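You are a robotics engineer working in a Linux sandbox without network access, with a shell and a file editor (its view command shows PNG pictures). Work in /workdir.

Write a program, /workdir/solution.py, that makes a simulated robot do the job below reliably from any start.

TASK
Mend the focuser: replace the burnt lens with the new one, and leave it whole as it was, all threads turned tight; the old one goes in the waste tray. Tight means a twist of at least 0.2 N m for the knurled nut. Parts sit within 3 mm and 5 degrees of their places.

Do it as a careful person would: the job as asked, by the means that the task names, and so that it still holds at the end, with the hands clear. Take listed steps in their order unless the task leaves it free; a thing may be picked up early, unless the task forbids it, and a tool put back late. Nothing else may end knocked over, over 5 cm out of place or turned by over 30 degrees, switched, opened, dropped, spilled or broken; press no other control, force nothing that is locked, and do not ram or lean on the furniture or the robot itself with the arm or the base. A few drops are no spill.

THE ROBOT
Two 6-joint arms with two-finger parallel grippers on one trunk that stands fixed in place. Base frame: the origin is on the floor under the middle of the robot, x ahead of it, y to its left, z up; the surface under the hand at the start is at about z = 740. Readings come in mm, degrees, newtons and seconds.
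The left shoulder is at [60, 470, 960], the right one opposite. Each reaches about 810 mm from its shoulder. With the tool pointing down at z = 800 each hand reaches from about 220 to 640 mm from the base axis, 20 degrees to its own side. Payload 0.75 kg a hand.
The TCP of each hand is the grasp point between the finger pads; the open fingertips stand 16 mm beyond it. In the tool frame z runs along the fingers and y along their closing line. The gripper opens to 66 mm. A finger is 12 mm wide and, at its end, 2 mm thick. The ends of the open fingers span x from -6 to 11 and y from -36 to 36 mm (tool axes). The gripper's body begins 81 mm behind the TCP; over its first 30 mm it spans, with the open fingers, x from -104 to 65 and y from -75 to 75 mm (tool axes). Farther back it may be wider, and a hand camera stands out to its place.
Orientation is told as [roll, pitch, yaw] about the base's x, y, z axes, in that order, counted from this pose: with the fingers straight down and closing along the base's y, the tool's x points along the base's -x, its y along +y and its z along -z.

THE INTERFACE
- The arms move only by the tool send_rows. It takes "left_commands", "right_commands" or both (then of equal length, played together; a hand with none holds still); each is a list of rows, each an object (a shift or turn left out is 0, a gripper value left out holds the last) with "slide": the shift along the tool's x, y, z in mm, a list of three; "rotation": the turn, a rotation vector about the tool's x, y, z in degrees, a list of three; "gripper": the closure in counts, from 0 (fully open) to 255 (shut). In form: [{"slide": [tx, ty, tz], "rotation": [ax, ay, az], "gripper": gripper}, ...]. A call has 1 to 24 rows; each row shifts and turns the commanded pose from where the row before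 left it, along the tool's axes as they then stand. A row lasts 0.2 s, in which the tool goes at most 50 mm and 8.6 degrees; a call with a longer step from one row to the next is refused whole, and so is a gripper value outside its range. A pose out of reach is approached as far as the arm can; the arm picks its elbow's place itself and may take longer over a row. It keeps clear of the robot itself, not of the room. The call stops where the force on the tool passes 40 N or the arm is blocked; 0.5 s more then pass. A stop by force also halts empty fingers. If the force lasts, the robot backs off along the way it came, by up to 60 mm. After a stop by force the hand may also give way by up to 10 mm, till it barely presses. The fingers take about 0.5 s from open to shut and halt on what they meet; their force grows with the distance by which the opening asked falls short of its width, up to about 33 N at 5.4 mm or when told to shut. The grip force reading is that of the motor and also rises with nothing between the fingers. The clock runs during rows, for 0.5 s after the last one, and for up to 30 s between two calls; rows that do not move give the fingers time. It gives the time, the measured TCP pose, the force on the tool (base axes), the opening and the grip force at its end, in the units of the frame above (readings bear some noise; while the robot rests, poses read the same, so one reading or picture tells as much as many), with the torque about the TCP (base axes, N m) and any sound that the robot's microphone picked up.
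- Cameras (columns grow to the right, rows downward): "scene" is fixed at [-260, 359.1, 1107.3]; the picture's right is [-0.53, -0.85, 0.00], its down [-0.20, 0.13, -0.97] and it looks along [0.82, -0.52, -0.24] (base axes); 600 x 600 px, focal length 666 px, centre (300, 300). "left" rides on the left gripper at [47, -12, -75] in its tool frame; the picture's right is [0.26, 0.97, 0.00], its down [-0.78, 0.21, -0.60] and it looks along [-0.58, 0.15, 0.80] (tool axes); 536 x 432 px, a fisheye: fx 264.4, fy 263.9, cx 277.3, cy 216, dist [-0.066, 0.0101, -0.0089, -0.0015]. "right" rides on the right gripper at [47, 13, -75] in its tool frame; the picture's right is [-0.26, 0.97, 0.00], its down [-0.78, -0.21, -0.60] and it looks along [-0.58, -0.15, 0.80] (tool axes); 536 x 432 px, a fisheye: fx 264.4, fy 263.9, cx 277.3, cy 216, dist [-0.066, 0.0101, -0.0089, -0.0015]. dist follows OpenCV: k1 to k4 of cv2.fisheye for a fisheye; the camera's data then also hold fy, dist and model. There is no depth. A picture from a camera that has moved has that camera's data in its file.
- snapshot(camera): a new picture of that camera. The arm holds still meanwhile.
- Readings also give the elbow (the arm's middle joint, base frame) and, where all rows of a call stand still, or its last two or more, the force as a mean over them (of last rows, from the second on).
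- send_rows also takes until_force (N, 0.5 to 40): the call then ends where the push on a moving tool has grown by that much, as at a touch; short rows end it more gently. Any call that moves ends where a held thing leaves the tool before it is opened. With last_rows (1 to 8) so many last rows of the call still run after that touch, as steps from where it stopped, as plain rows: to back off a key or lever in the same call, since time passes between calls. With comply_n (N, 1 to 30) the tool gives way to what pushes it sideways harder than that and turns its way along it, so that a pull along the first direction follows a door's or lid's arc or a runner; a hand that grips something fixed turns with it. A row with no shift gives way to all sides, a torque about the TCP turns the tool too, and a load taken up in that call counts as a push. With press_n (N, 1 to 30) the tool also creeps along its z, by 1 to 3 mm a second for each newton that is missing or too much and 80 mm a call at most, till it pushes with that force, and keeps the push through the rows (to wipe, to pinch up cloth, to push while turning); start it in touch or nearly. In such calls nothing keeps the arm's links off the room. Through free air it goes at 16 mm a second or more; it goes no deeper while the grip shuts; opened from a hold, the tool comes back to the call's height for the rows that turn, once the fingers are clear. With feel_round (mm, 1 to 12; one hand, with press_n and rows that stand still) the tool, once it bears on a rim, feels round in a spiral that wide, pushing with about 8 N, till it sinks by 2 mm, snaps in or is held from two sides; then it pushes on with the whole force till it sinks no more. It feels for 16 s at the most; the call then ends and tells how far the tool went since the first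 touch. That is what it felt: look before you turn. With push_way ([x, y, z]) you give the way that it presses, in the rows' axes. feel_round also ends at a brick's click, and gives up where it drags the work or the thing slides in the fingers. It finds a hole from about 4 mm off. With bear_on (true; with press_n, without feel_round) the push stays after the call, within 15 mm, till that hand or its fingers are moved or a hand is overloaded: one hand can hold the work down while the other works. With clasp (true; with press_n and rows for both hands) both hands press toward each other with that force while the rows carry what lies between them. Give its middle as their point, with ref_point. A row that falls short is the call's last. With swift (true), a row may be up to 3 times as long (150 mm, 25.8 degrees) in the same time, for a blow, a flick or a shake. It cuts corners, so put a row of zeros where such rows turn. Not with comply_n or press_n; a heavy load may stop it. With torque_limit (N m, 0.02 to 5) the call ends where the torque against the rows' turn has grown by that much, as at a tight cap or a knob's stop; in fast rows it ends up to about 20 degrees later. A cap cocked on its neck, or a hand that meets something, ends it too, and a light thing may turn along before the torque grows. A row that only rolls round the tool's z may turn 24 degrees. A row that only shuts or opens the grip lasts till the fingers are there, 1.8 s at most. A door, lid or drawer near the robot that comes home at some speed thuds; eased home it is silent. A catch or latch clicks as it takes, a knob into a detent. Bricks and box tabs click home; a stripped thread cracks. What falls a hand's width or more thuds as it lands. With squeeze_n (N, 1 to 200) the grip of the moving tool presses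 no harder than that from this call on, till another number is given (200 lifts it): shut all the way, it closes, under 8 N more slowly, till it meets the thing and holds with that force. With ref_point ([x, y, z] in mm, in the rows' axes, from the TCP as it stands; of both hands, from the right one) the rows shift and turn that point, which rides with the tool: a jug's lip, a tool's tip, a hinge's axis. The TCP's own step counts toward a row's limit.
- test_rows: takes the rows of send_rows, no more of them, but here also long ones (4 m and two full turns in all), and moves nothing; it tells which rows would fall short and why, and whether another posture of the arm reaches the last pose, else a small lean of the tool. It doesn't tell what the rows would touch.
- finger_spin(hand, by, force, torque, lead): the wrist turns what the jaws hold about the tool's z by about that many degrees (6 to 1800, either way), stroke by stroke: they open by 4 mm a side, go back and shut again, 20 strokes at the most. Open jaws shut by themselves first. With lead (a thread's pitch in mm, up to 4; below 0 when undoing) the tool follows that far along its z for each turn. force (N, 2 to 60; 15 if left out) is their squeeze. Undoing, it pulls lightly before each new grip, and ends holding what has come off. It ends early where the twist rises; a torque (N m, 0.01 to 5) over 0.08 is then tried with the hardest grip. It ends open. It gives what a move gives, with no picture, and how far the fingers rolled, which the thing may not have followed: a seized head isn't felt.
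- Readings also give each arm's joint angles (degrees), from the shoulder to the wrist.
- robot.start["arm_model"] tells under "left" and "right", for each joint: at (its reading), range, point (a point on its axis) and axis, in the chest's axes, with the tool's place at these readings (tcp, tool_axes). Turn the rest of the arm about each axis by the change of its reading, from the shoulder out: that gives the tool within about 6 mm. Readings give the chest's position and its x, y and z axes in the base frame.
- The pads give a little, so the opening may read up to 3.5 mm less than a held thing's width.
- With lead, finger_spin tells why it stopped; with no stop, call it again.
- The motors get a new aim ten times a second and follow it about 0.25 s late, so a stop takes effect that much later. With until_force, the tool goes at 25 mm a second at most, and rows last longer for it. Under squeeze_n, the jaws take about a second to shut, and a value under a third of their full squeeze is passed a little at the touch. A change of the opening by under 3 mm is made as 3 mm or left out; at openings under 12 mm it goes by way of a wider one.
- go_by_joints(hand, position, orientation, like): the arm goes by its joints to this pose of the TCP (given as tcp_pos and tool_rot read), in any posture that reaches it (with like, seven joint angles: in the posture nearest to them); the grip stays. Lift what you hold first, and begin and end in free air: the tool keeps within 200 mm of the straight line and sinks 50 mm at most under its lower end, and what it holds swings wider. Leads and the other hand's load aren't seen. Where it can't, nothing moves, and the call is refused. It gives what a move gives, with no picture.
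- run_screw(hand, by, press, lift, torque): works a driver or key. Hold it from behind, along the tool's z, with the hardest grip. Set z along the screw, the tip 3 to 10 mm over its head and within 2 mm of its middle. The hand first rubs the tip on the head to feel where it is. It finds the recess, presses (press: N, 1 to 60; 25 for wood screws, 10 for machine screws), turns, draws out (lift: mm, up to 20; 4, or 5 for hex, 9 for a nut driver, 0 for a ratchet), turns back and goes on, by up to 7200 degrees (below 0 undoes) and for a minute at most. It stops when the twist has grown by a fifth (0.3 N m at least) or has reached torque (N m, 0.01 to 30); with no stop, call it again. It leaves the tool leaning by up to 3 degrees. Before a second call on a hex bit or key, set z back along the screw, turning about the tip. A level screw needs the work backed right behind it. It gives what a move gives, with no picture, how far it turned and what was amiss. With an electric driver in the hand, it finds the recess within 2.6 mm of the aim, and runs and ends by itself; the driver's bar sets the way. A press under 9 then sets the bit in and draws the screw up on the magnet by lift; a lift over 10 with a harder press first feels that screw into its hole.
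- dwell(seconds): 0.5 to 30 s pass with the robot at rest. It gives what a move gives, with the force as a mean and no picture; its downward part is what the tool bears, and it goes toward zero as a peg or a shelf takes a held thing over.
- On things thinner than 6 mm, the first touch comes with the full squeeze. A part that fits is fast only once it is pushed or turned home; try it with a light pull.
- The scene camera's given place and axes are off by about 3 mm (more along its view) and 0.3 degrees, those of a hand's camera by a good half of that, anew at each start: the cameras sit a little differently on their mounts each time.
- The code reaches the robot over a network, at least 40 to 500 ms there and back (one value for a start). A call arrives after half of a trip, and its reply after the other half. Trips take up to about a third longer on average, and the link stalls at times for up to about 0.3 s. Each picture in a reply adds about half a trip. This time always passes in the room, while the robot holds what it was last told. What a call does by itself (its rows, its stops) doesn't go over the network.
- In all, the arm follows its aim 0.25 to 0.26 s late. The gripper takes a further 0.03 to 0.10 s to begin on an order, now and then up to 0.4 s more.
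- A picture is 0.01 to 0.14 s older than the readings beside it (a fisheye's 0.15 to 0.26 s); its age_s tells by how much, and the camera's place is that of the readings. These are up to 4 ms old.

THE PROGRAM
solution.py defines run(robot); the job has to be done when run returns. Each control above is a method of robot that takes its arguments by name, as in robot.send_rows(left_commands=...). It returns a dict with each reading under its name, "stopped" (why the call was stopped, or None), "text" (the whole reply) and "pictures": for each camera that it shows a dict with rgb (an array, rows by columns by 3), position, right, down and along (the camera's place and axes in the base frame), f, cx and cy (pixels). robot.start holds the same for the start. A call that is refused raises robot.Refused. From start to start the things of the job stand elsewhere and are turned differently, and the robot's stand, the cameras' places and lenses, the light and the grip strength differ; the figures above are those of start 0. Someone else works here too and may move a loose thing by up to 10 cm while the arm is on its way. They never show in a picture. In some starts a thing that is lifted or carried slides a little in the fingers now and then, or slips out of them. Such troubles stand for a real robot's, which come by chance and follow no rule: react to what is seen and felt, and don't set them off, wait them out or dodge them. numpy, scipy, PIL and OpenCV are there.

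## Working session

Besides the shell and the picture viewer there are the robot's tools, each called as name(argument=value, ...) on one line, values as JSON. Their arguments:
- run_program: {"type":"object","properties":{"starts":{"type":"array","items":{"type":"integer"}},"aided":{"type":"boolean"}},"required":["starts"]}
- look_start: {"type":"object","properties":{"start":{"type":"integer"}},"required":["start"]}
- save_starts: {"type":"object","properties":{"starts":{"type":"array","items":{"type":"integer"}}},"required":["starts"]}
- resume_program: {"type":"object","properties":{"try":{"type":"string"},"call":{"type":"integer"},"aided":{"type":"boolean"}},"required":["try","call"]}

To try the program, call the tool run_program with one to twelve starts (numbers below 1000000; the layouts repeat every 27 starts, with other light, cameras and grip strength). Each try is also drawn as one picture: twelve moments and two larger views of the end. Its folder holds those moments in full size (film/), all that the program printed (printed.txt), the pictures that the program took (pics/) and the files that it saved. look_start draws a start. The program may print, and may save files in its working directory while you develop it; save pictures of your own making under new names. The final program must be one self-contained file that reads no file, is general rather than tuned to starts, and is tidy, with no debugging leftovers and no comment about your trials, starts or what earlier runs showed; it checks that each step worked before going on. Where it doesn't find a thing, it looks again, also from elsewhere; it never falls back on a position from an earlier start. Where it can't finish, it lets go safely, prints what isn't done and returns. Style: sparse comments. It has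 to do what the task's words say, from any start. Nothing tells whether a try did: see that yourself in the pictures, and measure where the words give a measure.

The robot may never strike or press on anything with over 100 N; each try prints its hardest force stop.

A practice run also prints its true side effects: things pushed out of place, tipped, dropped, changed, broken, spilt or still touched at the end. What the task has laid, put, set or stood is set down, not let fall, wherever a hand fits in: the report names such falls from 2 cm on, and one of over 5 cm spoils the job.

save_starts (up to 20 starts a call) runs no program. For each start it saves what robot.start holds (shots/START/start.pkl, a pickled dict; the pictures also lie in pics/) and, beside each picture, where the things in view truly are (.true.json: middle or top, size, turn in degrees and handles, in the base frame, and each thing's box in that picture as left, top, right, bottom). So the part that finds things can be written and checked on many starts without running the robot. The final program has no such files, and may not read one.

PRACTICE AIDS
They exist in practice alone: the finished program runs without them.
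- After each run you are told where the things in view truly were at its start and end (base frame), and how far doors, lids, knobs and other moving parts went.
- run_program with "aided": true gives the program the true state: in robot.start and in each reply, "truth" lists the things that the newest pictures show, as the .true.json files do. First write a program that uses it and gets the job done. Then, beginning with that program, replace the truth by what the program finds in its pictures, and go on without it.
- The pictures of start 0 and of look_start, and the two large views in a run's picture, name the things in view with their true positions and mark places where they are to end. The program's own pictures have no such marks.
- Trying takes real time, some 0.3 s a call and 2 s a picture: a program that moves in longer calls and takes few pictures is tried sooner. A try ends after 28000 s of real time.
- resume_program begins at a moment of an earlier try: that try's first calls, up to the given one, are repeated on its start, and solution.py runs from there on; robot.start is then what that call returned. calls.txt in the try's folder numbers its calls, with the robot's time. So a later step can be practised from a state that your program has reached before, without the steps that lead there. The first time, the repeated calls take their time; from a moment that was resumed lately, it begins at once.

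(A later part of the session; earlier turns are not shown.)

```bash
cd /workdir; sed -n 366,490p dev/job.py
```

```text
        near=lambda G:np.linalg.norm(app(raised(G,60),[0,0,-200])-h.shoulder)<592
        return [g for g in grasps if near(W@g.T) and s.fits(h,W@g.T,min(62,g.opening),(name,),3,2,60) is not None]
    def fetch(s,name,grasps,wished=()):
        """Takes a part with one of these grasps, first moving it to where they fit if need be."""
        for _ in range(3):
            if wished and s.pick(s.right,name,wished) or s.pick(s.right,name,grasps): return
            s.bring(name)
        raise Trouble('the %s cannot be taken where it lies'%title(name))
    def bring(s,name,wanted=lambda W:True):
        """Moves a part to a free spot by whatever grasp reaches it."""
        h=s.right; here=s.lie_of(h,name); g=s.choose(h,here,any_grasp(name,here),(name,),room=2,spare=0)
        if g is None: raise Trouble('the %s cannot be gripped where it lies'%title(name))
        if abs(grip_angle(inv(g.T)))>43: return s.turn_over(h,name,g)
        W=s.room_for(name,lambda W:wanted(W) and any(s.fits(h,W@pose(R=rz(side))@g.T,g.opening,(name,),6,4) is not None for side in (0,180)))
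        if s.pick(h,name,[g]): s.lay(h,W)
    def turn_over(s,h,name,g):
        """Takes a part that lies the wrong way up, and sets it down turned as far as one grasp allows."""
        def way(spot):
            for W in (spot,spot@pose(R=rz(180))):
                poses=landing(name,inv(g.T),W); hull=np.vstack([app(G,hull_points(h.side,66)) for G in poses])
                if all(s.fits(h,G,60,(name,),7,3,45) is not None for G in poses[::7]) and s.free[cell(hull[hull[:,2]<TOP+130])].mean()>.97:
                    if abs(grip_angle(inv(g.T)))<145 or 'nut' in name or s.fits(h,pinch(W[:3,3]+[0,0,6],yaw_of(W),42),66,(name,),7,3) is not None: return W
        spot=s.spot(name,lambda W:way(W) is not None)
        if spot is None: raise Trouble('there is no room to turn the %s over'%title(name))
        spot=way(spot)
        if not s.pick(h,name,[g]): return
        poses=landing(name,h.held,spot); s.travel(h,raised(poses[0],40)); h.move(raised(poses[0],10),step=8); h.lower(raised(poses[0],-10))
        note('landed',h.error(poses[0])[0],h.force,round(grip_angle(h.held)),truth_of(name))  #dbg
        for G in poses[1:]:
            h.move(raised(G,-3),step=5,free=False)
            note('  swivel',h.error(G)[0],h.force,h.width,truth_of(name))  #dbg
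        s.loose[name]=spot; h.relax(); h.grip(h.width+12); h.move(raised(h.pose,50),step=12); s.hunt(h,name)
    def tray_places(s,like):
        ways=sorted(product((0,-12,12,-24,24),(0,-20,20,-38,38)),key=lambda w:abs(w[0])+.6*abs(w[1]))
        lie=pose([0,0,4]) if like[2,2]>0 else pose([0,0,20])@FLIP
        return [s.tray@pose([x,0,0],rz(side+turn))@lie for x,turn in ways for side in (0,180)]
    def tray_plan(s,W,offered=by_flats(LEANS)):
        """A hand and the grasps with which it can carry the burnt lens from W into the tray."""
        for h in (s.right,s.left):
            if max(s.reach(h,s.tray[:3,3]),s.reach(h,W[:3,3]))>740: continue
            at_start=s.usable(h,'burnt',W,offered)
            for T in s.tray_places(W) if at_start else ():
                grasps=s.usable(h,'burnt',T,at_start)
                if grasps: return h,grasps
    def in_tray(s,h):
        I=Sight(s.see_tray(h)).at(app(s.tray,patch(85,50,3)+[0,0,16])[:,None])[:,0]
        share=((I[:,0]<100)&(I[:,1]<25)&(I[:,3]>.9)).mean()
        note('in tray',round(share,2))  #dbg
        return share>.11
    def into_tray(s,h):
        for _ in range(4):
            g=inv(h.held); T=next((T for T in s.tray_places(h.pose@h.held) if s.fits(h,T@g,h.width+12,('burnt',),1.5,0,50) is not None),None)
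            if T is None: break
            s.travel(h,s.within(h,raised(T@g,70),600)); v=h.look(); s.in_hand(h,v)
            W,score=locate(v,tray_model(),s.tray,[6,6,4,.01,.01,.05],hidden=[(part_model('burnt'),h.pose@h.held)],name='tray')
            if score>.45 and gap(W,s.tray)<10 and s.put(h,T): return
            s.see_tray(h)
        raise Trouble('the burnt lens could not be put in the waste tray')
    def discard(s):
        def planned():
            W=s.loose['burnt']
            return s.tray_plan(W) or s.tray_plan(W,[g for g in any_grasp('burnt',W) if not 35<g.width<40])
        for _ in range(6):
            if 'burnt' not in s.loose: return
            W=s.loose['burnt']
            if np.all(np.abs(app(inv(s.tray),W[:3,3])[:2])<[85,50]) and middle(W)[2]<TOP+20 and slope(W)<10:
                h=min((s.right,s.left),key=lambda h:s.reach(h,s.tray[:3,3]))
                if s.in_tray(h): del s.loose['burnt']; return
                s.hunt(h,'burnt')
            plan=planned()
            if plan is None: s.bring('burnt',s.tray_plan); continue
            h=plan[0]
            if not h.aligned: s.align(h)
            s.see_tray(h); plan=planned()
            if plan and plan[0] is h and s.pick(h,'burnt',plan[1]): s.into_tray(h)
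        raise Trouble('the burnt lens could not be put in the waste tray')

    def workable(s,W,spare=0):
        """The right hand reaches both nuts, and the patch of table that both hands reach is left free."""
        return s.reach(s.right,app(W,[[46,0,0],[-46,0,0]])).max()<566-spare and gap(W,pose([310,0,0]))>148+spare
    def holds_for(s,h,*goals):
        """The best grip on the top plate for sliding the stand through the goals, and how awkward it is."""
        cost=lambda lean,tip:abs(lean)+2.5*abs(tip)
        for lean,tip in sorted(product(LEANS,(0,8,-8,16,-16)),key=lambda o:cost(*o)):
            grips=[pinch([4*np.sign(lean)*c,0,SEAT['white']-9+abs(lean)/8],90-90*c,lean,tip) for c in (1,-1)]
            grips=[g for g in grips if all(h.posture(raised(W@g,z),3) is not None for W in (s.stand,*goals) for z in (52,0))]
            if grips: return cost(lean,tip),min(grips,key=lambda g:abs(h.posture(s.stand@g)[5]))
    def hold_stand(s,h,g):
        if not h.aligned: s.align(h)
        for _ in range(3):
            h.grip(66); s.visit_stand(h,pose([0,0,56])@g)
            h.move(raised(s.stand@g,27),step=12,still=2); s.see_stand(h.look()); h.settle(raised(s.stand@g,25),2,4,1.5,2)
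            if h.lower(s.stand@g,4) and h.error(s.stand@g)[0][2]<-7: continue
            h.settle(s.stand@g,1.5,2.5,1,3)
            if abs(h.grip(0)-48)<4.5: return
        raise Trouble('the stand could not be gripped')
    def release_stand(s,h,W):
        h.relax(); h.relax(); s.stand=W; h.grip(66); h.move(raised(h.pose,27),step=10,still=0); h.move(s.within(h,raised(h.pose,30),605),step=10,still=2)
    def slide_stand(s,goal,near=8):
        for attempt in range(5):
            if gap(goal,s.stand)<near+3*attempt and abs(wrap(yaw_of(goal)-yaw_of(s.stand)))<6+2*attempt: return
            options=[(found[0]+12*(h is s.left),i,h,found[1]) for i,h in enumerate((s.right,s.left)) for found in [s.holds_for(h,goal)] if found]
            if not options: raise Trouble('the stand is out of reach')
            _,_,h,g=min(options); s.hold_stand(h,g)
            held=inv(h.pose)@s.stand; h.haul(goal@inv(on_table(s.stand))@h.pose)
            note('hauled',h.side,h.force,h.width)  #dbg
            s.release_stand(h,h.pose@held if tilt(s.stand)>1.5 else on_table(h.pose@held))
            s.visit_stand(h,pose([0,0,54])@g)
            note('stand at',s.stand[:3,3],yaw_of(s.stand),'goal',goal[:2,3],yaw_of(goal))  #dbg
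        raise Trouble('the stand does not slide to where it should')
    def way_is_clear(s,goal,towed=None):
        blocks=s.blocks('stand',towed)[:-1]; body=patch(85,60); F=on_table(s.stand); turn=wrap(yaw_of(goal)-yaw_of(F))
        if towed: body=np.vstack([body,app(inv(F)@on_table(s.loose[towed]),ring(OUT,0))])
        path=[app(pose(F[:3,3]+u*(goal[:3,3]-F[:3,3]),rz(yaw_of(F)+u*turn)),body+[0,0,5]) for u in (0,.25,.5,.75,1)]
        room=[clearance(P,blocks) for P in path]
        return s.free[cell(np.vstack(path))].mean()>.98 and min(room)>min(room[0]-1,12) and room[-1]>12
    def working_place(s):
        moves=sorted(product(range(-160,101,10),range(-220,61,10),(0,12,-12)),key=lambda m:np.hypot(m[0],m[1])+1.5*abs(m[2]))
        goals=(pose([x,y,0])@on_table(s.stand)@pose(R=rz(turn)) for x,y,turn in moves)
        return next((W for W in goals if s.workable(W,18) and s.way_is_clear(W)),None)
    def draw_stand_near(s):
        if s.workable(s.stand): return
        goal=s.working_place()
        if goal is None: s.bring('lens',lambda W:gap(W,s.stand)>260); goal=s.working_place()
        if goal is None: raise Trouble('there is no room to draw the stand within reach')
```

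```bash
cd /workdir; cat dev/hand.py; cat tmp/exp.py; cat dev/dbg.py
```

```text
from models import *
from dbg import *  #dbg
TOP=740.
TIP=15.85
JOLT=2.5
DOWN=np.diag([-1.,1,-1])
JOINTS=[0,1,3,4,5,6]
# How far each joint trails its aim when it turns down or up its range, in degrees.
TRAIL=np.array([[-.12,-1.8,-.3,-.15,-.3,-.25],[.18,.4,.55,.15,.1,.25]])
def from_rpy(rpy): return Rotation.from_euler('xyz',rpy,degrees=True).as_matrix()@DOWN
def tool_yaw(T): return heading(T[:,1])-90
def wrap(a,period=360): return (a+period/2)%period-period/2
def angle(R): return np.degrees(np.linalg.norm(logm(R)))
def tool_at(p,yaw): return pose(p,rz(yaw)@DOWN)
def raised(T,z): return pose([0,0,z])@T
def tilt(W): return np.degrees(np.arccos(np.clip(W[2,2],-1,1)))
def slope(W): return 90-abs(90-tilt(W))
def level(T): return pose(T[:3,3],expm(np.cross(T[:3,2],[0,0,np.sign(T[2,2])]))@T[:3,:3])
def settled(W): return level(W) if slope(W)<5 else W
def jaw(w): return dict(gripper=float(np.clip(255*(1-w/66),0,255)))
def title(name): return 'knurled nut' if 'nut' in name else dict(burnt='burnt lens',lens='new lens',red='cover glass',white='nozzle plate')[name]
class Trouble(Exception): pass
class Dropped(Trouble): pass
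class Hopeless(Trouble): pass

class Hand:
    def __init__(s,robot,side):
        s.robot,s.side=robot,side
        m=robot.start['arm_model'][side]; chest=np.array(robot.start['chest position'])
        s.at=np.array(m['at'])[JOINTS]; s.pts=np.array(m['point'])[JOINTS]+[0,0,chest[2]]; s.axes=unit(np.array(m['axis'])[JOINTS])
        s.home=pose(np.array(m['tcp'])+[0,0,chest[2]],ortho(np.array(m['tool_axes']).T))
        s.limits=np.array(m['range'],float)[JOINTS].T+[[4,4,18,4,4,4],[-4,-1.5,-10,-4,-4,-4]]
        s.shoulder=s.pts[1]; s.spin=np.sign(s.axes[5]@s.home[:3,2])
        s.dp,s.dR=np.zeros(3),np.eye(3); s.trail=TRAIL.copy(); s.mount=mount(side)
        s.read(robot.start); s.command=s.raw; s.lag=np.zeros(6); s.holds=s.held=None; s.aligned=False
    def fk(s,q,jac=False):
        T=np.eye(4);P,A=[],[]
        for pt,ax,R in zip(s.pts,s.axes,expm(s.axes*np.radians(q-s.at)[:,None])):
            P.append(app(T,pt));A.append(T[:3,:3]@ax);T=T@pose(pt-R@pt,R)
        T=T@s.home
        if not jac: return T
        return T,np.radians(np.vstack([np.cross(A,T[:3,3]-np.array(P)).T,np.array(A).T]))
    def ik(s,T,q):
        q=np.array(q,float)
        for _ in range(40):
            F,J=s.fk(q,True)
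            dq=np.linalg.lstsq(J,np.r_[T[:3,3]-F[:3,3],logm(T[:3,:3]@F[:3,:3].T)],rcond=None)[0]
            q+=dq*min(1,15/max(np.abs(dq).max(),1e-9))
            if np.abs(dq).max()<1e-3: return q
    def posture(s,T,spare=0):
        """The joint angles for a pose, or None where it is out of reach."""
        T=s.untrue(T); wrist=app(T,[0,0,-200])-s.shoulder
        if np.linalg.norm(wrist)>610: return None
        q=np.array([0,35,60,0,85,0.]); q[0]=wrap(heading(wrist)-heading(s.fk(q)[:3,3]-s.shoulder))*np.sign(s.axes[0,2])
        D=s.fk(q)[:3,:3].T@T[:3,:3]; q[5]=s.spin*np.degrees(np.arctan2(D[1,0]-D[0,1],D[0,0]+D[1,1]))
        q=s.ik(T,q); m=spare*np.array([1,.3,1,1,1,1])
        if q is not None and (q>s.limits[0]+m).all() and (q<s.limits[1]-m).all() and q[4]>20: return q
    def read(s,d):
        s.raw=pose(d[s.side+'_tcp_pos'],from_rpy(d[s.side+'_tool_rot']))
        q=np.array(d[s.side+'_joint angles'])[JOINTS]; fine=s.ik(s.raw,q)
        s.q=fine if fine is not None and np.abs(fine-q).max()<3 else q
        s.width=d[s.side+'_width']; s.force=np.array(d[s.side+'_wrist_force']); s.torque=np.array(d[s.side+'_wrist_torque'])
        LAST['read']=d  #dbg
        return d
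    def true(s,T): return pose(T[:3,3]+s.dp,s.dR@T[:3,:3])
    def untrue(s,T): return pose(T[:3,3]-s.dp,s.dR.T@T[:3,:3])
    @property
    def pose(s): return s.true(s.raw)
    def send(s,rows,**kw):
        d=s.read(s.robot.send_rows(**{s.side+'_commands':rows},**kw))
        log_rows(s,d,rows,kw)  #dbg
        for row in rows: s.command=s.command@pose(row.get('slide',[0,0,0]),expm(np.radians(row.get('rotation',[0,0,0]))))
        if d['stopped']: s.command=s.raw
        aim=s.ik(s.command,s.q)
        if aim is not None: s.lag=aim-s.q
        if s.holds and s.width<8: raise Dropped('the %s slipped out of the fingers'%title(s.holds))
        return d
    def play(s,aims,still=1,**kw):
        """Sends joint aims as rows."""
        prev=s.command; rows=[]
        for a in aims:
            T=s.fk(a); D=inv(prev)@T; prev=T
            k=int(max(1,np.ceil(np.linalg.norm(D[:3,3])/45),np.ceil(angle(D[:3,:3])/8)))
            rv=logm(D[:3,:3])/k
            for i in range(k): rows.append(dict(slide=(expm(rv*i).T@D[:3,3]/k).tolist(),rotation=np.degrees(rv).tolist()))
        rows+=[{}]*still
        for i in range(0,len(rows),24):
            d=s.send(rows[i:i+24],**kw)
            if d['stopped']: break
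        return d
    def learn(s,way):
        """Notes how far the joints trailed in a free move; way is -1, 0 or 1 for each."""
        lo,hi=s.trail; off=np.where(way>0,s.lag-hi,np.where(way<0,s.lag-lo,0))*.6
        off=np.clip(off,s.lag-hi,s.lag-lo); new=s.trail+off
        other=int(off[1]<0 if way[1]==0 else way[1]<0)
        new[other,1]=s.trail[other,1]
        new[other,1]=new[1-other,1]+(2*other-1)*np.clip(new[1,1]-new[0,1],1.2,2.8)
        s.trail=new
    def ease(s,lag,dq,soft=.15):
        lo,hi=s.trail
        return np.clip(lag+dq*(hi-lo)/soft,lo,hi)
    def path(s,T,step=25,turn=0):
        A=s.raw; B=s.untrue(T); rv=logm(rz(-turn)@B[:3,:3]@A[:3,:3].T)
        n=int(max(1,np.ceil(np.linalg.norm(B[:3,3]-A[:3,3])/step),np.ceil(max(np.degrees(np.linalg.norm(rv)),abs(turn))/7)))
        qs=[s.q]
        for u in np.arange(1,n+1)/n:
            q=s.ik(pose(A[:3,3]+(B[:3,3]-A[:3,3])*u,rz(turn*u)@expm(rv*u)@A[:3,:3]),qs[-1])
            if q is None or (q<np.minimum(s.limits[0],qs[-1])).any() or (q>np.maximum(s.limits[1],qs[-1])).any(): return None
            qs.append(q)
        return qs
    def swing(s,T):
        """A path by the joints that hardly sinks below its ends, for where the straight one is out of reach."""
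        q=s.posture(T)
        if q is None: return None
        qs=list(np.linspace(s.q,q,int(np.abs(q-s.q).max()/4)+2)); z=[s.fk(q)[2,3] for q in qs]
        return qs if min(z)>min(z[0],z[-1])-20 else None
    def move(s,T,step=25,free=True,**kw):
        t=wrap(yaw_of(T[:3,:3]@s.pose[:3,:3].T))
        qs=s.path(T,step,t) or s.path(T,step,t-360*np.sign(t))
        if qs is None and min(T[2,3],s.pose[2,3])>TOP+150: qs=s.swing(T)
        if qs is None: raise Trouble('a place is out of reach')
        lag=s.lag; aims=[]
        for a,b in zip(qs,qs[1:]):
            lag=s.ease(lag,b-a); aims.append(b+lag)
        d=s.play(aims,**kw); last=qs[-1]-qs[max(0,len(qs)-3)]
        if free and not d['stopped']: s.learn(np.sign(last)*(np.abs(last)>.4))
        return d
    def error(s,T):
        return T[:3,3]-s.pose[:3,3],np.degrees(logm(T[:3,:3]@s.pose[:3,:3].T))
    def settle(s,T,side=.5,up=2,turn=.6,tries=6):
        """Creeps up to a pose, sparing the heavy joints a reversal where it can."""
        for i in range(tries+1):
            dp,dr=s.error(T)
            if np.hypot(*dp[:2])<side and abs(dp[2])<up and np.abs(dr).max()<turn: return True
            if i==tries: return False
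            W=np.r_[1/side,1/side,1/up,np.full(3,np.degrees(1)/turn)]
            e=np.r_[dp,s.dR.T@np.radians(dr)]*W; J=s.fk(s.q,True)[1]*W[:,None]
            cost=np.array([2,2,2,1,1,1.])
            dq=np.linalg.solve(J.T@J+np.diag(cost**2),J.T@e)
            for j in (1,2):
                if dq[j]*(s.lag-s.trail.mean(0))[j]<0 and abs(dq[j])<.15: cost[j]=100
            dq=np.linalg.solve(J.T@J+np.diag(cost**2),J.T@e)
            if s.play([s.q+dq+s.lag+(s.ease(s.lag,dq,.1)-s.lag)*.8])['stopped']: return False
            s.learn(np.zeros(6))
    def lower(s,T,step=3.,short=2.5,steer=.5):
        """Feels down the vertical through T. Tells whether it met something above T."""
        def joints(z,q):
            q=s.ik(s.untrue(raised(T,z)),q)
            if q is None: raise Trouble('a place is out of reach')
            return q
        z=s.pose[2,3]-T[2,3]; q=joints(z,s.q); lag=s.lag; trim=np.zeros(6); idle=2.
        while z>.01:
            z=max(z-step,0); goal=joints(z,q); lag=s.ease(lag,goal-q,.1); q=goal; before=s.pose[2,3]
            d=s.play([q+lag+trim]); dp,dr=s.error(raised(T,z)); J=s.fk(q,True)[1]
            note('    lower',round(z,1),dp,dr,s.force)  #dbg
            if d['stopped'] or -dp[2]>short+np.clip(idle+2.5-s.force[2],0,2)*3: return True
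            if before-s.pose[2,3]>.7*step: idle=min(s.force[2],idle+1)
            if dp[2]>0: z-=dp[2]; trim+=np.linalg.solve(J,[0,0,dp[2],0,0,0]); q=joints(z,q)
            trim+=steer*np.linalg.solve(J,np.r_[dp[:2],0,np.radians(dr)])
        return False
    def haul(s,T,step=8.,lead=50.,near=4.,lift=5.):
        """Drags what the hand holds over the table to T, bearing some of its weight. Tells whether it got there."""
        carrot=s.pose; q=s.q; lag=np.clip(s.lag,*s.trail); lag[1]=s.trail[0,1]; stops=0; way=unit((T-s.pose)[:3,3]*[1,1,0])
        for i in range(90):
            left=(T[:3,3]-s.pose[:3,3])*[1,1,0]; far=np.linalg.norm(left)
            if far<near or left@way<1: return True
            if np.linalg.norm(carrot[:2,3]-s.pose[:2,3])>lead or s.width<42: break
            share=min(1,(step if np.linalg.norm(s.force)<26 else 3)/far); rise=np.clip((s.force[2]+lift)*.15,-1,2.5) if i else 0
            carrot=pose(carrot[:3,3]+left*share+[0,0,rise],expm(logm(T[:3,:3]@carrot[:3,:3].T)*share)@carrot[:3,:3])
            goal=s.ik(s.untrue(carrot),q)
            if goal is None or (goal<s.limits[0]-2).any() or (goal>s.limits[1]+2).any(): break
            eased=s.ease(lag,goal-q); eased[1]=lag[1]; lag=eased; q=goal
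            stopped=s.play([q+lag],still=0)['stopped']
            note('    haul',s.pose[:3,3],s.force,s.width)  #dbg
            if stopped:
                stops+=1; carrot=raised(s.pose,2); q=s.q
                if stops>2: break
        return False
    def bide(s,seconds):
        """Holds still until the time is up or what the hand grips gives a jolt."""
        for _ in range(seconds//30):
            before=s.pose; s.read(s.robot.dwell(seconds=30))
            d=LAST['d']=LAST['read']; note('dwelt',rel(),s.pose[:3,3]-before[:3,3],np.degrees(logm(s.pose[:3,:3]@before[:3,:3].T)),s.force,s.width,[e for e in extra(d) if 'heard' in e])  #dbg
            if np.linalg.norm(s.pose[:3,3]-before[:3,3])>JOLT: return
    def give_way(s):
        """Follows the push on the tool until little is left of it."""
        for _ in range(8):
            if np.linalg.norm(s.force)<7: return
            s.move(pose(np.clip(s.force*.25,-3,3))@s.pose,free=False)
    def relax(s):
        """Takes the push off without lifting."""
        mid,half=s.trail.mean(0),(s.trail[1]-s.trail[0])/4
        s.play([s.q+np.clip(s.lag,mid-half,mid+half)],still=0)
    def rock(s,sway):
        """Bears down lightly and sways from side to side, to ease a part over a ledge."""
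        s.relax(); down=np.linalg.solve(s.fk(s.q,True)[1],[0,0,-1,0,0,0])
        s.play([s.q+s.ease(s.lag,down*2,.1)+down*1.5],still=0)
        steps=np.diff([(0,0,0),(1,0,0),(-1,0,0),(0,0,0),(0,1,0),(0,-1,0),(0,0,0),(0,0,1),(0,0,-1),(.7,.7,0),(-.7,-.7,0),(0,0,0)],axis=0)*sway/2
        s.send([dict(slide=[x,y,0],rotation=[0,0,turn/2.5]) for x,y,turn in steps.tolist() for _ in (0,1)]+[{}])
    def roll_angle(s): return s.q[5]*s.spin
    def roll(s,to,first=(),last=(),rate=23.5,**kw):
        deg=to-s.roll_angle(); n=int(max(1,np.ceil(abs(deg)/rate)))
        return s.send(list(first)+[dict(rotation=[0,0,deg/n])]*n+list(last),**kw)
    def grip(s,width,**kw):
        if width: s.holds=None
        s.send([jaw(width)],**kw); return s.width
    def look(s,tag=''):
        pic=s.robot.snapshot(camera=s.side)['pictures'][s.side]; v=View(pic)
        v.hand,v.raw=s,s.raw; v.T=s.pose@s.mount; v.blind=[(fingers(s.width),inv(s.mount))]
        log_look(s,v,pic,tag)  #dbg
        return v
import os,time,traceback,job,hand
from job import *
START=int(os.getcwd().rsplit('start',1)[1]) if 'runs' in os.getcwd() else -1
def tr(name): return ' '.join('%d,%d,%d y%d t%d'%(*c,y,t) for c,y,t in truth_of(name))
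def clock(): return round(LAST['d']['clock'])
class Cap(BaseException): pass
def capped(j,limit):
    review=j.review
    def again():
        review()
        if clock()>limit and leeway(j.stand,j.loose['lens'])<4: raise Cap
    j.review=again
def wedge(robot,waits,limit=900,whole=False):
    j=Job(robot); j.waits=list(waits); capped(j,limit)
    if whole: return run_with(robot,j)
    j.survey(); print('survey',rel()); j.free_lens(); print('free',rel(),clock())
def run_with(robot,j):
    job.Job=lambda r:j; job.run(robot)
def reclaim(j,name,label):
    h=j.right; j.loose[name]=on_table(h.pose@h.held); h.grip(h.width+14); h.send([{}]*3); h.move(j.within(h,raised(h.pose,max(5,TOP+200-h.pose[2,3])))); t=clock()
    h.look(); h.send([{}]); print(label,'fell',tr(name),end=' -> ')
    for k in range(2):
        try: j.let_go(); j.reclaim(h,name); break
        except Trouble as e: print('TROUBLE',e,end='; ')
    h.send([{}]); print('now',tr(name),'thinks',I(middle(j.loose[name])),round(tilt(j.loose[name])),clock()-t,'s')
    if not upright(j.loose[name]): raise Cap
def spill(j,name,lean,high=4):
    h=j.right; nut='nut' in name
    grasps=[g for g in round_knurl() if abs(grip_angle(inv(g.T))-48)<1] if nut else by_flats((42,))
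    if not j.pick(h,name,grasps): j.bring(name,lambda W:j.choose(h,W,grasps,(name,)) is not None); assert j.pick(h,name,grasps)
    for W in j.spots(name):
        for side in (0,180):
            G=pose(R=W[:3,:3]@rz(side)@DOWN@ry(lean)); P=G@h.held; G=pose(W[:3,3]-np.r_[middle(P)[:2],lowest(name,P)-high])@G
            if j.fits(h,G,60,(name,),7,3,45) is not None:
                j.travel(h,raised(G,40),TOP+210); h.move(G,step=8); return reclaim(j,name,'spill %d'%lean)
def over(j,name,x,y,z=135,turn=0):
    h=j.right; j.fetch(name,by_knurl() if 'nut' in name else by_flats())
    for side in (0,180):
        G=j.stand@pose([x,y,z],rz(turn+side))@inv(h.held)
        if h.posture(G,5) is not None: j.travel(h,G); return reclaim(j,name,'over %d,%d'%(x,y))
def lens_drops(robot,cases):
    j=Job(robot); j.survey(); j.prepare(); j.kept=[]
    for c in cases: (spill if len(c)<3 else over)(j,'lens',*c)
def nut_drops(robot,cases):
    j=Job(robot); j.survey(); j.prepare(); j.kept=[]; j.undo_nut(1)
    for c in cases: (spill if len(c)<3 else over)(j,'nut 1',*c)
def shaky(robot,p=.06,most=5):
    rng=np.random.default_rng(START); send=Hand.send; count=[0]
    def slip(s,rows,**kw):
        if s.holds and count[0]<most and s.pose[2,3]>TOP+60 and len(rows)>3 and rng.random()<p:
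            count[0]+=1; k=rng.integers(1,len(rows)); rows=[dict(r) for r in rows[:k]]+[dict(r) for r in (rows[k:]+[{}]*4)[:4]]
            rows[k].update(jaw(s.width+8)); name=s.holds; s.holds=None; send(s,rows[:24]); s.holds=name; print('let slip',name,'at',I(app(inv(J.stand),s.pose[:3,3])),clock()); rows=[jaw(0)]
        return send(s,rows,**kw)
    Hand.send=slip; J=Job(robot); rec=J.reclaim
    def told(h,name):
        h.look(); h.send([{}]); print('  fell',tr(name)); rec(h,name); print('  reclaimed',clock())
    J.reclaim=told; run_with(robot,J)
def dispatch(robot,plan):
    t0=time.time()
    try: plan[START](robot)
    except Cap: print('CAP')
    except Trouble as e: print('TROUBLE',e)
    except Exception: print(traceback.format_exc()[-700:])
    finally: dump(); print('wall',time.strftime('%H:%M',time.gmtime(t0)),round(time.time()-t0))
import pickle,numpy as np,os,time
np.set_printoptions(precision=2,suppress=True,linewidth=200)
LOG=[]; LAST={}
def extra(d):
    return [l for l in d['text'].split('\n') if not l.startswith(('left_','right_','chest','clock','stops so')) and 'allow' not in l]
def log_rows(h,d,rows,kw):
    LOG.append(('rows',h.side,{k:v for k,v in d.items() if k!='pictures'},kw,rows)); LAST['d']=d
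    if extra(d): note('   !',[e[:110] for e in extra(d)])
def log_look(h,v,pic,tag):
    v.n=len([l for l in LOG if l[0]=='look']); v.tag=tag
    LOG.append(('look',h.side,tag,pic,dict(raw=h.raw,dp=h.dp,dR=h.dR,mount=h.mount,width=h.width,n=v.n,truth=LAST.get('d',{}).get('truth'))))
def log_fit(v,name,W,score,e):
    LOG.append(('fit',getattr(v,'n',-1),name,W,score,e))
def ncalls(): return LAST.get('base',0)+len([l for l in LOG if l[0] in('rows','look','call')])
def truth(name): return [(t['centre'],t['yaw'],t['tilt']) for t in LAST.get('d',{}).get('truth',[]) if name in t['name'] and 'centre' in t]
def save(job,name):
    hs=[job.right,job.left]; r=job.robot; job.robot=None
    for h in hs: h.robot=None
    pickle.dump((job,ncalls()),open('ck_'+name+'.pkl','wb')); print('SAVED',name,'call',ncalls(),'clock',LAST.get('d',{}).get('clock'))
    job.robot=r
    for h in hs: h.robot=r
def load(run,name,robot):
    job,LAST['base']=pickle.load(open('/workdir/runs/%s/ck_%s.pkl'%(run,name),'rb'))
    job.robot=job.right.robot=job.left.robot=robot
    return job
def dump(): pickle.dump(LOG,open('log.pkl','wb'))
VERBOSE=True
NOTES=open('notes.txt','w') if os.path.basename(os.getcwd())!='workdir' else None
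def note(*a,quiet=False):
    a=('%d/%d'%(ncalls(),len([l for l in LOG if l[0]=='look'])),)+a
    if NOTES: print(*a,file=NOTES,flush=True)
    else: print(*a)

def I(v): return np.round(v).astype(int)
def rel():
    T={t['name']:t for t in LAST.get('d',{}).get('truth',[]) if 'centre' in t}
    if 'service stand' not in T or 'lens' not in T: return ''
    S,L=T['service stand'],T['lens']; a=np.radians(S['yaw']); c=np.array(S['centre'])
    if 'nozzle plate' in T: c=c-(np.array(T['nozzle plate']['centre'])-c)*57/46.5
    d=(np.array(L['centre'])-c)[:2]@np.array([[np.cos(a),-np.sin(a)],[np.sin(a),np.cos(a)]])
    return '[S %d,%d y%d t%d L %d,%d z%d y%d t%d]'%(*c[:2],S['yaw'],S['tilt'],*d.round(),L['centre'][2]-748,(L['yaw']-S['yaw']+90)%180-90,L['tilt'])
def truth_of(name):
    return truth('knurled nut' if 'nut' in name else dict(burnt='burnt lens',red='cover glass',white='nozzle plate').get(name,'lens')) if name!='lens' else [(t['centre'],t['yaw'],t['tilt']) for t in LAST.get('d',{}).get('truth',[]) if t['name']=='lens' and 'centre' in t]
```

```bash
cd /workdir; cat dev/seek.py dev/models.py; cat tools/n.sh
```

```text
from hand import *
from itertools import product
from scipy.spatial import cKDTree
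OPPONENT=np.array([[.33,1.,.5],[.33,-1,.5],[.33,0,-1]])
CELL=5.
CELLS=np.stack(np.meshgrid(np.arange(150,820,CELL),np.arange(-680,560,CELL),indexing='ij'),-1)

def locate(v,solids,W,sig,span=0,others=(),top=1,hidden=(),name=''):
    """Fits a thing in a view, beginning at the pose W. Gives its pose and the share of its edges found."""
    C=inv(v.T); T0=C@W; others=[(S,C@P) for S,P in others]; blind=v.blind+[(S,C@P) for S,P in hidden]
    starts=shift_search(v,solids,T0,others,blind,span,top) if span else [T0]
    if span: starts=[pose(T[:3,3],T0[:3,:3]) if sig[3]<.03 else T for T in starts]
    T,score,e=max((fit(v,solids,T,others,blind,(T0,sig),(10,6,4,3,2.5) if span>15 else (6,4,3,2.5)) for T in starts),key=lambda r:r[1])
    log_fit(v,name,v.T@T,score,e); W1=v.T@T; note('    see',name,round(score,2),W1[:3,3],round(yaw_of(W1),1),'tilt',np.degrees(W1[:2,2]),'moved',W1[:3,3]-W[:3,3])  #dbg
    return v.T@T,score

class Sight:
    """A view in opponent colours, balanced on the table, with what hides the table left out."""
    def __init__(s,v,hidden=()):
        s.v=v; s.C=inv(v.T)
        uv=np.stack(np.meshgrid(np.arange(1.5,v.w,4),np.arange(1.5,v.h,4)),-1)
        d=v.rays(uv.reshape(-1,2)); size=uv.shape[:2]
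        hit=cast(v.blind+[(S,s.C@P) for S,P in hidden],d)[2]>=0
        clear=cv2.erode((v.inside(uv,0)&~hit.reshape(size)).astype(np.uint8),np.ones((3,3)))
        d=d@v.T[:3,:3].T; P=v.T[:3,3]+d*((TOP-v.T[2,3])/np.minimum(d[:,2],-.01))[:,None]
        colours=v.sample(uv).reshape(-1,3)
        table=(clear.ravel()>0)&(P[:,0]>230)&(P[:,0]<650)&(np.abs(P[:,1])<450)&(np.ptp(colours,axis=1)<.25*colours.max(1))
        s.gain=TABLE/np.median(colours[table],axis=0) if table.sum()>100 else np.ones(3)
        img=(cv2.GaussianBlur(v.img,(0,0),1.2)*s.gain)@OPPONENT
        s.img=np.dstack([img,cv2.resize(clear,(v.w,v.h),interpolation=cv2.INTER_NEAREST)]).astype(np.float32)
    def at(s,P):
        uv=s.v.project(app(s.C,P)); I=s.v.sample(uv,s.img); I[...,3]*=s.v.inside(uv)
        return I
    def bare(s,P):
        """Which of the points are in sight, and which of those look like the table."""
        I=s.at(P); off=I[...,:3]-TABLE@OPPONENT; seen=I[...,3]>.9
        return seen,seen&(np.hypot(off[...,1],off[...,2])<11)&(off[...,0]>-62)&(off[...,0]<36)
    def pattern(s,solids,W,n=26):
        """Points on a thing and on the table round it, with the colours they should have."""
        P=app(W,np.vstack([so.P for so in solids])); eye=s.v.T[:3,3]; mid=(P.min(0)+P.max(0))/2
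        ahead=unit(mid-eye); a=unit(np.cross(ahead,W[:3,0]+.01)); b=np.cross(ahead,a)
        Q=(P-eye)@np.array([a,b]).T/((P-eye)@ahead)[:,None]; pad=.14*np.ptp(Q,axis=0).max()
        g=np.meshgrid(*np.linspace(Q.min(0)-pad,Q.max(0)+pad,n).T)
        d=unit(ahead+g[0][...,None]*a+g[1][...,None]*b).reshape(-1,3)
        depth,col,who=cast([(solids,pose(-eye)@W)],d)
        keep=cv2.dilate((who>=0).reshape(n,n).astype(np.uint8),np.ones((5,5))).ravel()>0
        depth=np.where(who<0,(TOP-eye[2])/np.minimum(d[:,2],-.05),depth)
        return (eye+d*depth[:,None])[keep],(col@OPPONENT)[keep]
    def likeness(s,solids,W,shifts=np.zeros((1,3))):
        """Correlation of a thing's colours with the picture, and the share of it in sight."""
        P,col=s.pattern(solids,W); I=s.at(P+shifts[:,None]); w=I[...,3:]; n=w.sum(1,keepdims=True)+1e-6
        a=I[...,:3]-(I[...,:3]*w).sum(1,keepdims=True)/n; b=col-(col*w).sum(1,keepdims=True)/n
        aa,ab,bb=[(w*x*y).sum((1,2)) for x,y in ((a,a),(a,b),(b,b))]
        return ab/np.sqrt((np.maximum(aa,.25*bb)+1)*(bb+1)),n.ravel()/len(P)
    def search(s,solids,places,turns=range(0,180,15),lie=np.eye(4),core=None,least=.55,count=3):
        """The likeliest poses of a thing that lies on the table at one of the places."""
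        places=ring(places,TOP); found=[]
        if core is not None:
            seen,bare=s.bare((places+[0,0,core])[:,None]); places=places[(seen&~bare).ravel()]
        tiles=np.floor(places[:,:2]/90)@[1,100]
        for tile in np.unique(tiles):
            P=places[tiles==tile]; mid=P.mean(0)
            for turn in turns:
                like,share=s.likeness(solids,pose(mid,rz(turn))@lie,P-mid); like=like*np.minimum(share/least,1); i=like.argmax()
                found.append((like[i],pose(P[i],rz(turn))@lie))
        best=[]
        for like,W in sorted(found,key=lambda f:-f[0]):
            if len(best)<count and all(gap(W,B)>25 or abs(wrap(yaw_of(W)-yaw_of(B),180))>25 for _,B in best): best.append((like,W))
        return best
def coloured(name,I):
    """Which of the opponent colours belong to a part."""
    light,red,yellow=np.moveaxis(I[...,:3],-1,0); golden=(yellow>40)&(red<.72*yellow)
    if 'nut' in name: return golden
    if name=='red': return (red>45)&(yellow<.8*red)
    if name=='white': return (light>214)&(np.abs(yellow)<25)|(red>50)&(yellow>.8*red)
    return (light<78)&(np.abs(red)<25)|golden
def stray(v,name,things,P):
    """For each point, 1 where a view shows the part's colour unexplained, -1 where it shows another, else 0."""
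    sight=Sight(v); uv=np.stack(np.meshgrid(np.arange(.5,v.w,2),np.arange(.5,v.h,2)),-1); size=uv.shape[:2]
    depth,col,_=cast([(S,sight.C@W) for S,W in things],v.rays(uv.reshape(-1,2)))
    known=cv2.dilate(coloured(name,col@OPPONENT).reshape(size).astype(np.uint8),np.ones((5,5)))
    Q=app(sight.C,P); i,j=np.clip(v.project(Q)//2,0,np.array(size[::-1])-1).astype(int).T; I=sight.at(P.reshape(len(P)//100,100,3)).reshape(-1,4)
    open_view=(I[:,3]>.9)&(np.linalg.norm(Q,axis=1)<depth.reshape(size)[j,i]+3)
    return open_view*np.where(coloured(name,I),1-known[j,i].astype(int),-1)
def postures(name,cloud):
    """Ways in which a part may fill a cloud of points."""
    if 'nut' in name:
        return [pose(cloud.mean(0),rz(yaw)@ry(tip))@pose([0,0,-8]) for tip,yaw in [(0,0),(180,0)]+list(product((45,90),range(0,360,45)))]
    tree=cKDTree(cloud); rng=np.random.default_rng(0); rims=ring(np.vstack([OUT*.5,OUT*[.92,.85],OUT*[1.13,1.33]]),0)
    X=np.c_[rng.choice(cloud,3000),rng.uniform(0,180,3000),rng.normal(0,25,(3000,2))*rng.integers(0,2,(3000,1))]
    turned=lambda X:Rotation.from_euler('ZYX',X[:,3:],degrees=True).as_matrix()
    for spread in (8,6,4,3,2,0):
        inside=tree.query(np.einsum('nij,pj->npi',turned(X),rims)+X[:,None,:3],distance_upper_bound=4.7)[0]<5
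        X=X[np.argsort(inside@np.repeat([-.5,-1,.7],len(OUT)))[:60]]
        if spread: X=np.vstack([X,np.repeat(X,25,axis=0)+rng.normal(0,spread,(1500,6))*[1,1,1,1,1.5,2]])
    best=[pose(x[:3],R) for x,R in zip(X[::12],turned(X[::12]))]; best+=[level(W) for W in best[:2]]
    return [W@side@pose([0,0,-6]) for W in best for side in (np.eye(4),FLIP)]
def gap(A,B): return np.linalg.norm(A[:2,3]-B[:2,3])
def area(x0,x1,y0,y1,step=6): return np.array(list(product(np.arange(x0,x1,step),np.arange(y0,y1,step))),float)
from vis import *
MR=ortho(np.array([[-.256,-.7757,-.5769],[.9667,-.2055,-.1526],[0,-.5968,.8024]]))
def mount(s):
    if s=='right': return pose([47.2,12.6,-76],MR)
    return pose([47.2,-12.6,-76],np.diag([1,-1,1])@MR@np.diag([-1,1,1]))
DARK=(50,50,50)
def fingers(w):
    out=[]
    for sg in (-1,1):
        f=lambda q:np.array([[x,sg*(w/2+y)] for x,y in q])
        tip=ring(f([(7.75,0),(-1.76,0),(-1.76,3),(7.75,3)]),15.85)
        mid=ring(f([(15.34,3.5),(-14.5,3.5),(-14.5,17.4),(15.34,17.4)]),-20)
        out.append(Solid(mid,tip,DARK,DARK))
        out.append(Solid(ring(f([(28,7.5),(-33,7.5),(-33,30),(28,30)]),-72),mid,DARK,DARK))
        out.append(prism(f([(28,6),(10,6),(10,28),(28,28)]),-72,-33,DARK,DARK))
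    return out
def finger_edges(w):
    A0,A,B,C,D=np.array([[7.75,0,15.85],[7.75,3,15.85],[-1.76,0,15.85],[-21.63,5.46,-40],[15.34,17.37,-20]])
    P,T=[],[]
    for sg in (-1,1):
        for a,b,us in ((A0,B,np.linspace(.2,.8,8)),(B,C,np.linspace(.04,.9,20)),(D,A,np.linspace(.35,.94,14))):
            P.append((a+(b-a)*us[:,None]+[0,w/2,0])*[1,sg,1]); T.append(np.tile((b-a)*[sg,1,sg],(len(us),1)))
    return np.vstack(P),unit(np.vstack(T))
def fit_mount(view,side,w,M):
    P,T=finger_edges(w); M0=mount(side)
    for reach in (14,8,4,3):
        uv=view.project(app(inv(M),P)); n=unit(view.project(app(inv(M),P+.1*T))-uv)[:,::-1]*[-1,1]
        off,q=find_edges(view,dict(uv=uv,n=n,a=np.full((len(P),3),40.),b=np.full((len(P),3),170.)),reach)
        target=(uv*n).sum(1)+off
        res=lambda d:(view.project(app(inv(M),P-d))*n).sum(1)-target
        for it in range(4):
            r=res(np.zeros(3)); J=np.array([(res(d*.01)-r)/.01 for d in np.eye(3)]).T
            wt=q/(1+(r/(reach/(2+2*it)))**2)**2
            M=pose(-np.linalg.solve((J.T*wt)@J+np.eye(3)*.05,(J.T*wt)@r+.05*(M[:3,3]-M0[:3,3])))@M
    return M,float(np.mean((q>0)&(np.abs(res(np.zeros(3)))<.6)))

COL=dict(base=((100,103,115),(70,73,85)),ped=((200,200,205),(150,150,155)),blue=((70,120,210),(90,115,180)),green=((40,150,90),(40,95,65)),burnt=((65,65,78),(40,40,48)),lens=((65,65,78),(40,40,48)),red=((200,50,45),(125,40,40)),white=((238,236,238),(165,167,175)),gold=((235,195,105),(190,160,85)),copper=((220,130,80),(220,135,90)),tray=((225,125,55),(200,100,40)),steel=((235,235,235),(200,200,200)))
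def disc(r,x,y,z,col,n=12,**kw): return prism(circle(r,x,y,n),z-.05,z+.02,col,col,rims=(z==0,z>0),upright=False,**kw)
OUT=outline(13,20,24.1)
def nut_model(x=0,z=0,hole=True):
    S=[prism(circle(12.3,x),z+5,z+14,*COL['gold'],rims=(1,1))]
    if hole: S.append(disc(3.9,x,0,z+14,(90,75,50)))
    return S
GLASS=dict(green=(70,70,20),burnt=(125,85,45),lens=(215,175,60),red=(170,200,215))
def plate_model(kind,z=0,weight=1,details=True):
    th=18 if kind=='green' else 12
    S=[prism(OUT,z,z+th,*COL[kind],weight=weight)]
    if not details: return S
    if kind=='lens': S+=[disc(4.4,x,0,z+th+4,(15,15,18),weight=weight) for x in (-46,46)]
    if kind=='white': S.append(Solid(ring(circle(11.3),z+12),ring(circle(3.4),z+31),*COL['copper'],weight=weight*.5))
    else: S.append(disc(15.6,0,0,z+th+4,GLASS[kind],24,weight=weight*.3))
    return S
SEAT=dict(blue=18,green=34,burnt=56,lens=56,red=72,white=88)
POST=113.5
def stand_model(stack,nuts):
    S=[prism(box(85,60),0,13,*COL['base'],step=5,weight=.15)]
    for x in (-1,1):
        for y in (-1,1): S.append(prism(circle(3.8,x*72.1,y*47.1,12),13,14.3,*COL['steel'],upright=False,weight=3))
    for kind in stack: S+=plate_model(kind,SEAT[kind],kind==stack[-1],kind==stack[-1])
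    for x in (-1,1):
        if x in nuts: S+=nut_model(46*x,100+nuts[x],False)
        else: S.append(prism(circle(3.9,46*x,0,12),SEAT[stack[-1]]+12,POST,*COL['steel'],weight=0))
    return S

def hull_points(side,w):
    P=[(x,sg*(w/2+y),z) for z,xs,ys in ((15.8,(-2,8),(0,3)),(0,(-8,11),(1,9)),(-20,(-15,16),(3,18)),(-40,(-27,0,28),(5,25)),(-68,(-20,20),(7,27))) for x in xs for y in ys for sg in (-1,1)]
    P+=[(x,y,-68) for x in (-19,0,19) for y in np.linspace(-76,76,11)]
    P+=[(x,y*(1 if side=='right' else -1),z) for x,z in ((35,-76),(52,-64),(66,-74)) for y in (2,23)]
    P+=[(x,y,z) for x,z in ((-35,-82),(-65,-108),(-97,-96),(-106,-116)) for y in (-23,0,23)]
    P+=[(x,y,z) for x in (-35,35) for y in (-35,35) for z in (-150,-190,-230)]
    return np.array(P,float)
def block(T,hx,hy,r,top): return inv(T),np.array([hx,hy]),r,top
def clearance(P,blocks):
    least=np.inf
    for C,half,r,top in blocks:
        Q=app(C,P); d=np.abs(Q[:,:2])-half
        side=np.linalg.norm(np.maximum(d,0),axis=1)+np.minimum(d.max(1),0)-r
        least=min(least,np.maximum(side,Q[:,2]-top).min())
    return least
def middle(W): return app(W,[0,0,7])
def part_blocks(name,W):
    F=pose(middle(W)-[0,0,7],rz(yaw_of(W))); top=16+np.abs(W[2,:2])@[59,24]
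    if 'nut' in name: return [block(F,0,0,13,14+6*np.hypot(*W[2,:2]))]
    return [block(F,46,0,13,top),block(F,18,0,25,top),block(F,0,0,11,31 if name=='white' else 16)]
def stack_blocks(W,top='white',nuts=(-1,1)):
    posts=[block(W@pose([46*x,0,0]),0,0,13 if x in nuts else 4,114) for x in (-1,1)]
    return posts+part_blocks(top,W@pose([0,0,SEAT[top]]))
def part_model(name):
    if 'nut' in name: return nut_model()+[prism(circle(8.5),0,5,*COL['gold']),disc(3.9,0,0,0,(90,75,50))]
    holes=[disc(4.4,x,0,0,(15,15,18),weight=.5) for x in (-46,46)]
    return plate_model(name)+holes+([disc(15.6,0,0,0,GLASS[name],24,weight=.5)] if name in GLASS else [])
def lowest(name,W): return app(W,np.vstack([so.P for so in part_model(name)]))[:,2].min()
FLIP=pose(R=np.diag([1.,-1,-1]))
def other_side(name): return pose([0,0,19 if 'nut' in name else 12])@FLIP
def tray_model(): return [prism(box(95,60),0,30,*COL['tray'],step=5)]
def tray_blocks(W): return [block(W@pose([x,y,0]),hx,hy,3,30) for x,y,hx,hy in ((92,0,0,57),(-92,0,0,57),(0,57,92,0),(0,-57,92,0))]
#!/bin/bash
# usage: n.sh run [indent]  notes up to an indent level
for d in /workdir/runs/$1*; do echo "== $d"; grep -vE "^[0-9/]+ {${2:-3},}[a-z]" $d/notes.txt | cut -c1-${3:-190}; done
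```

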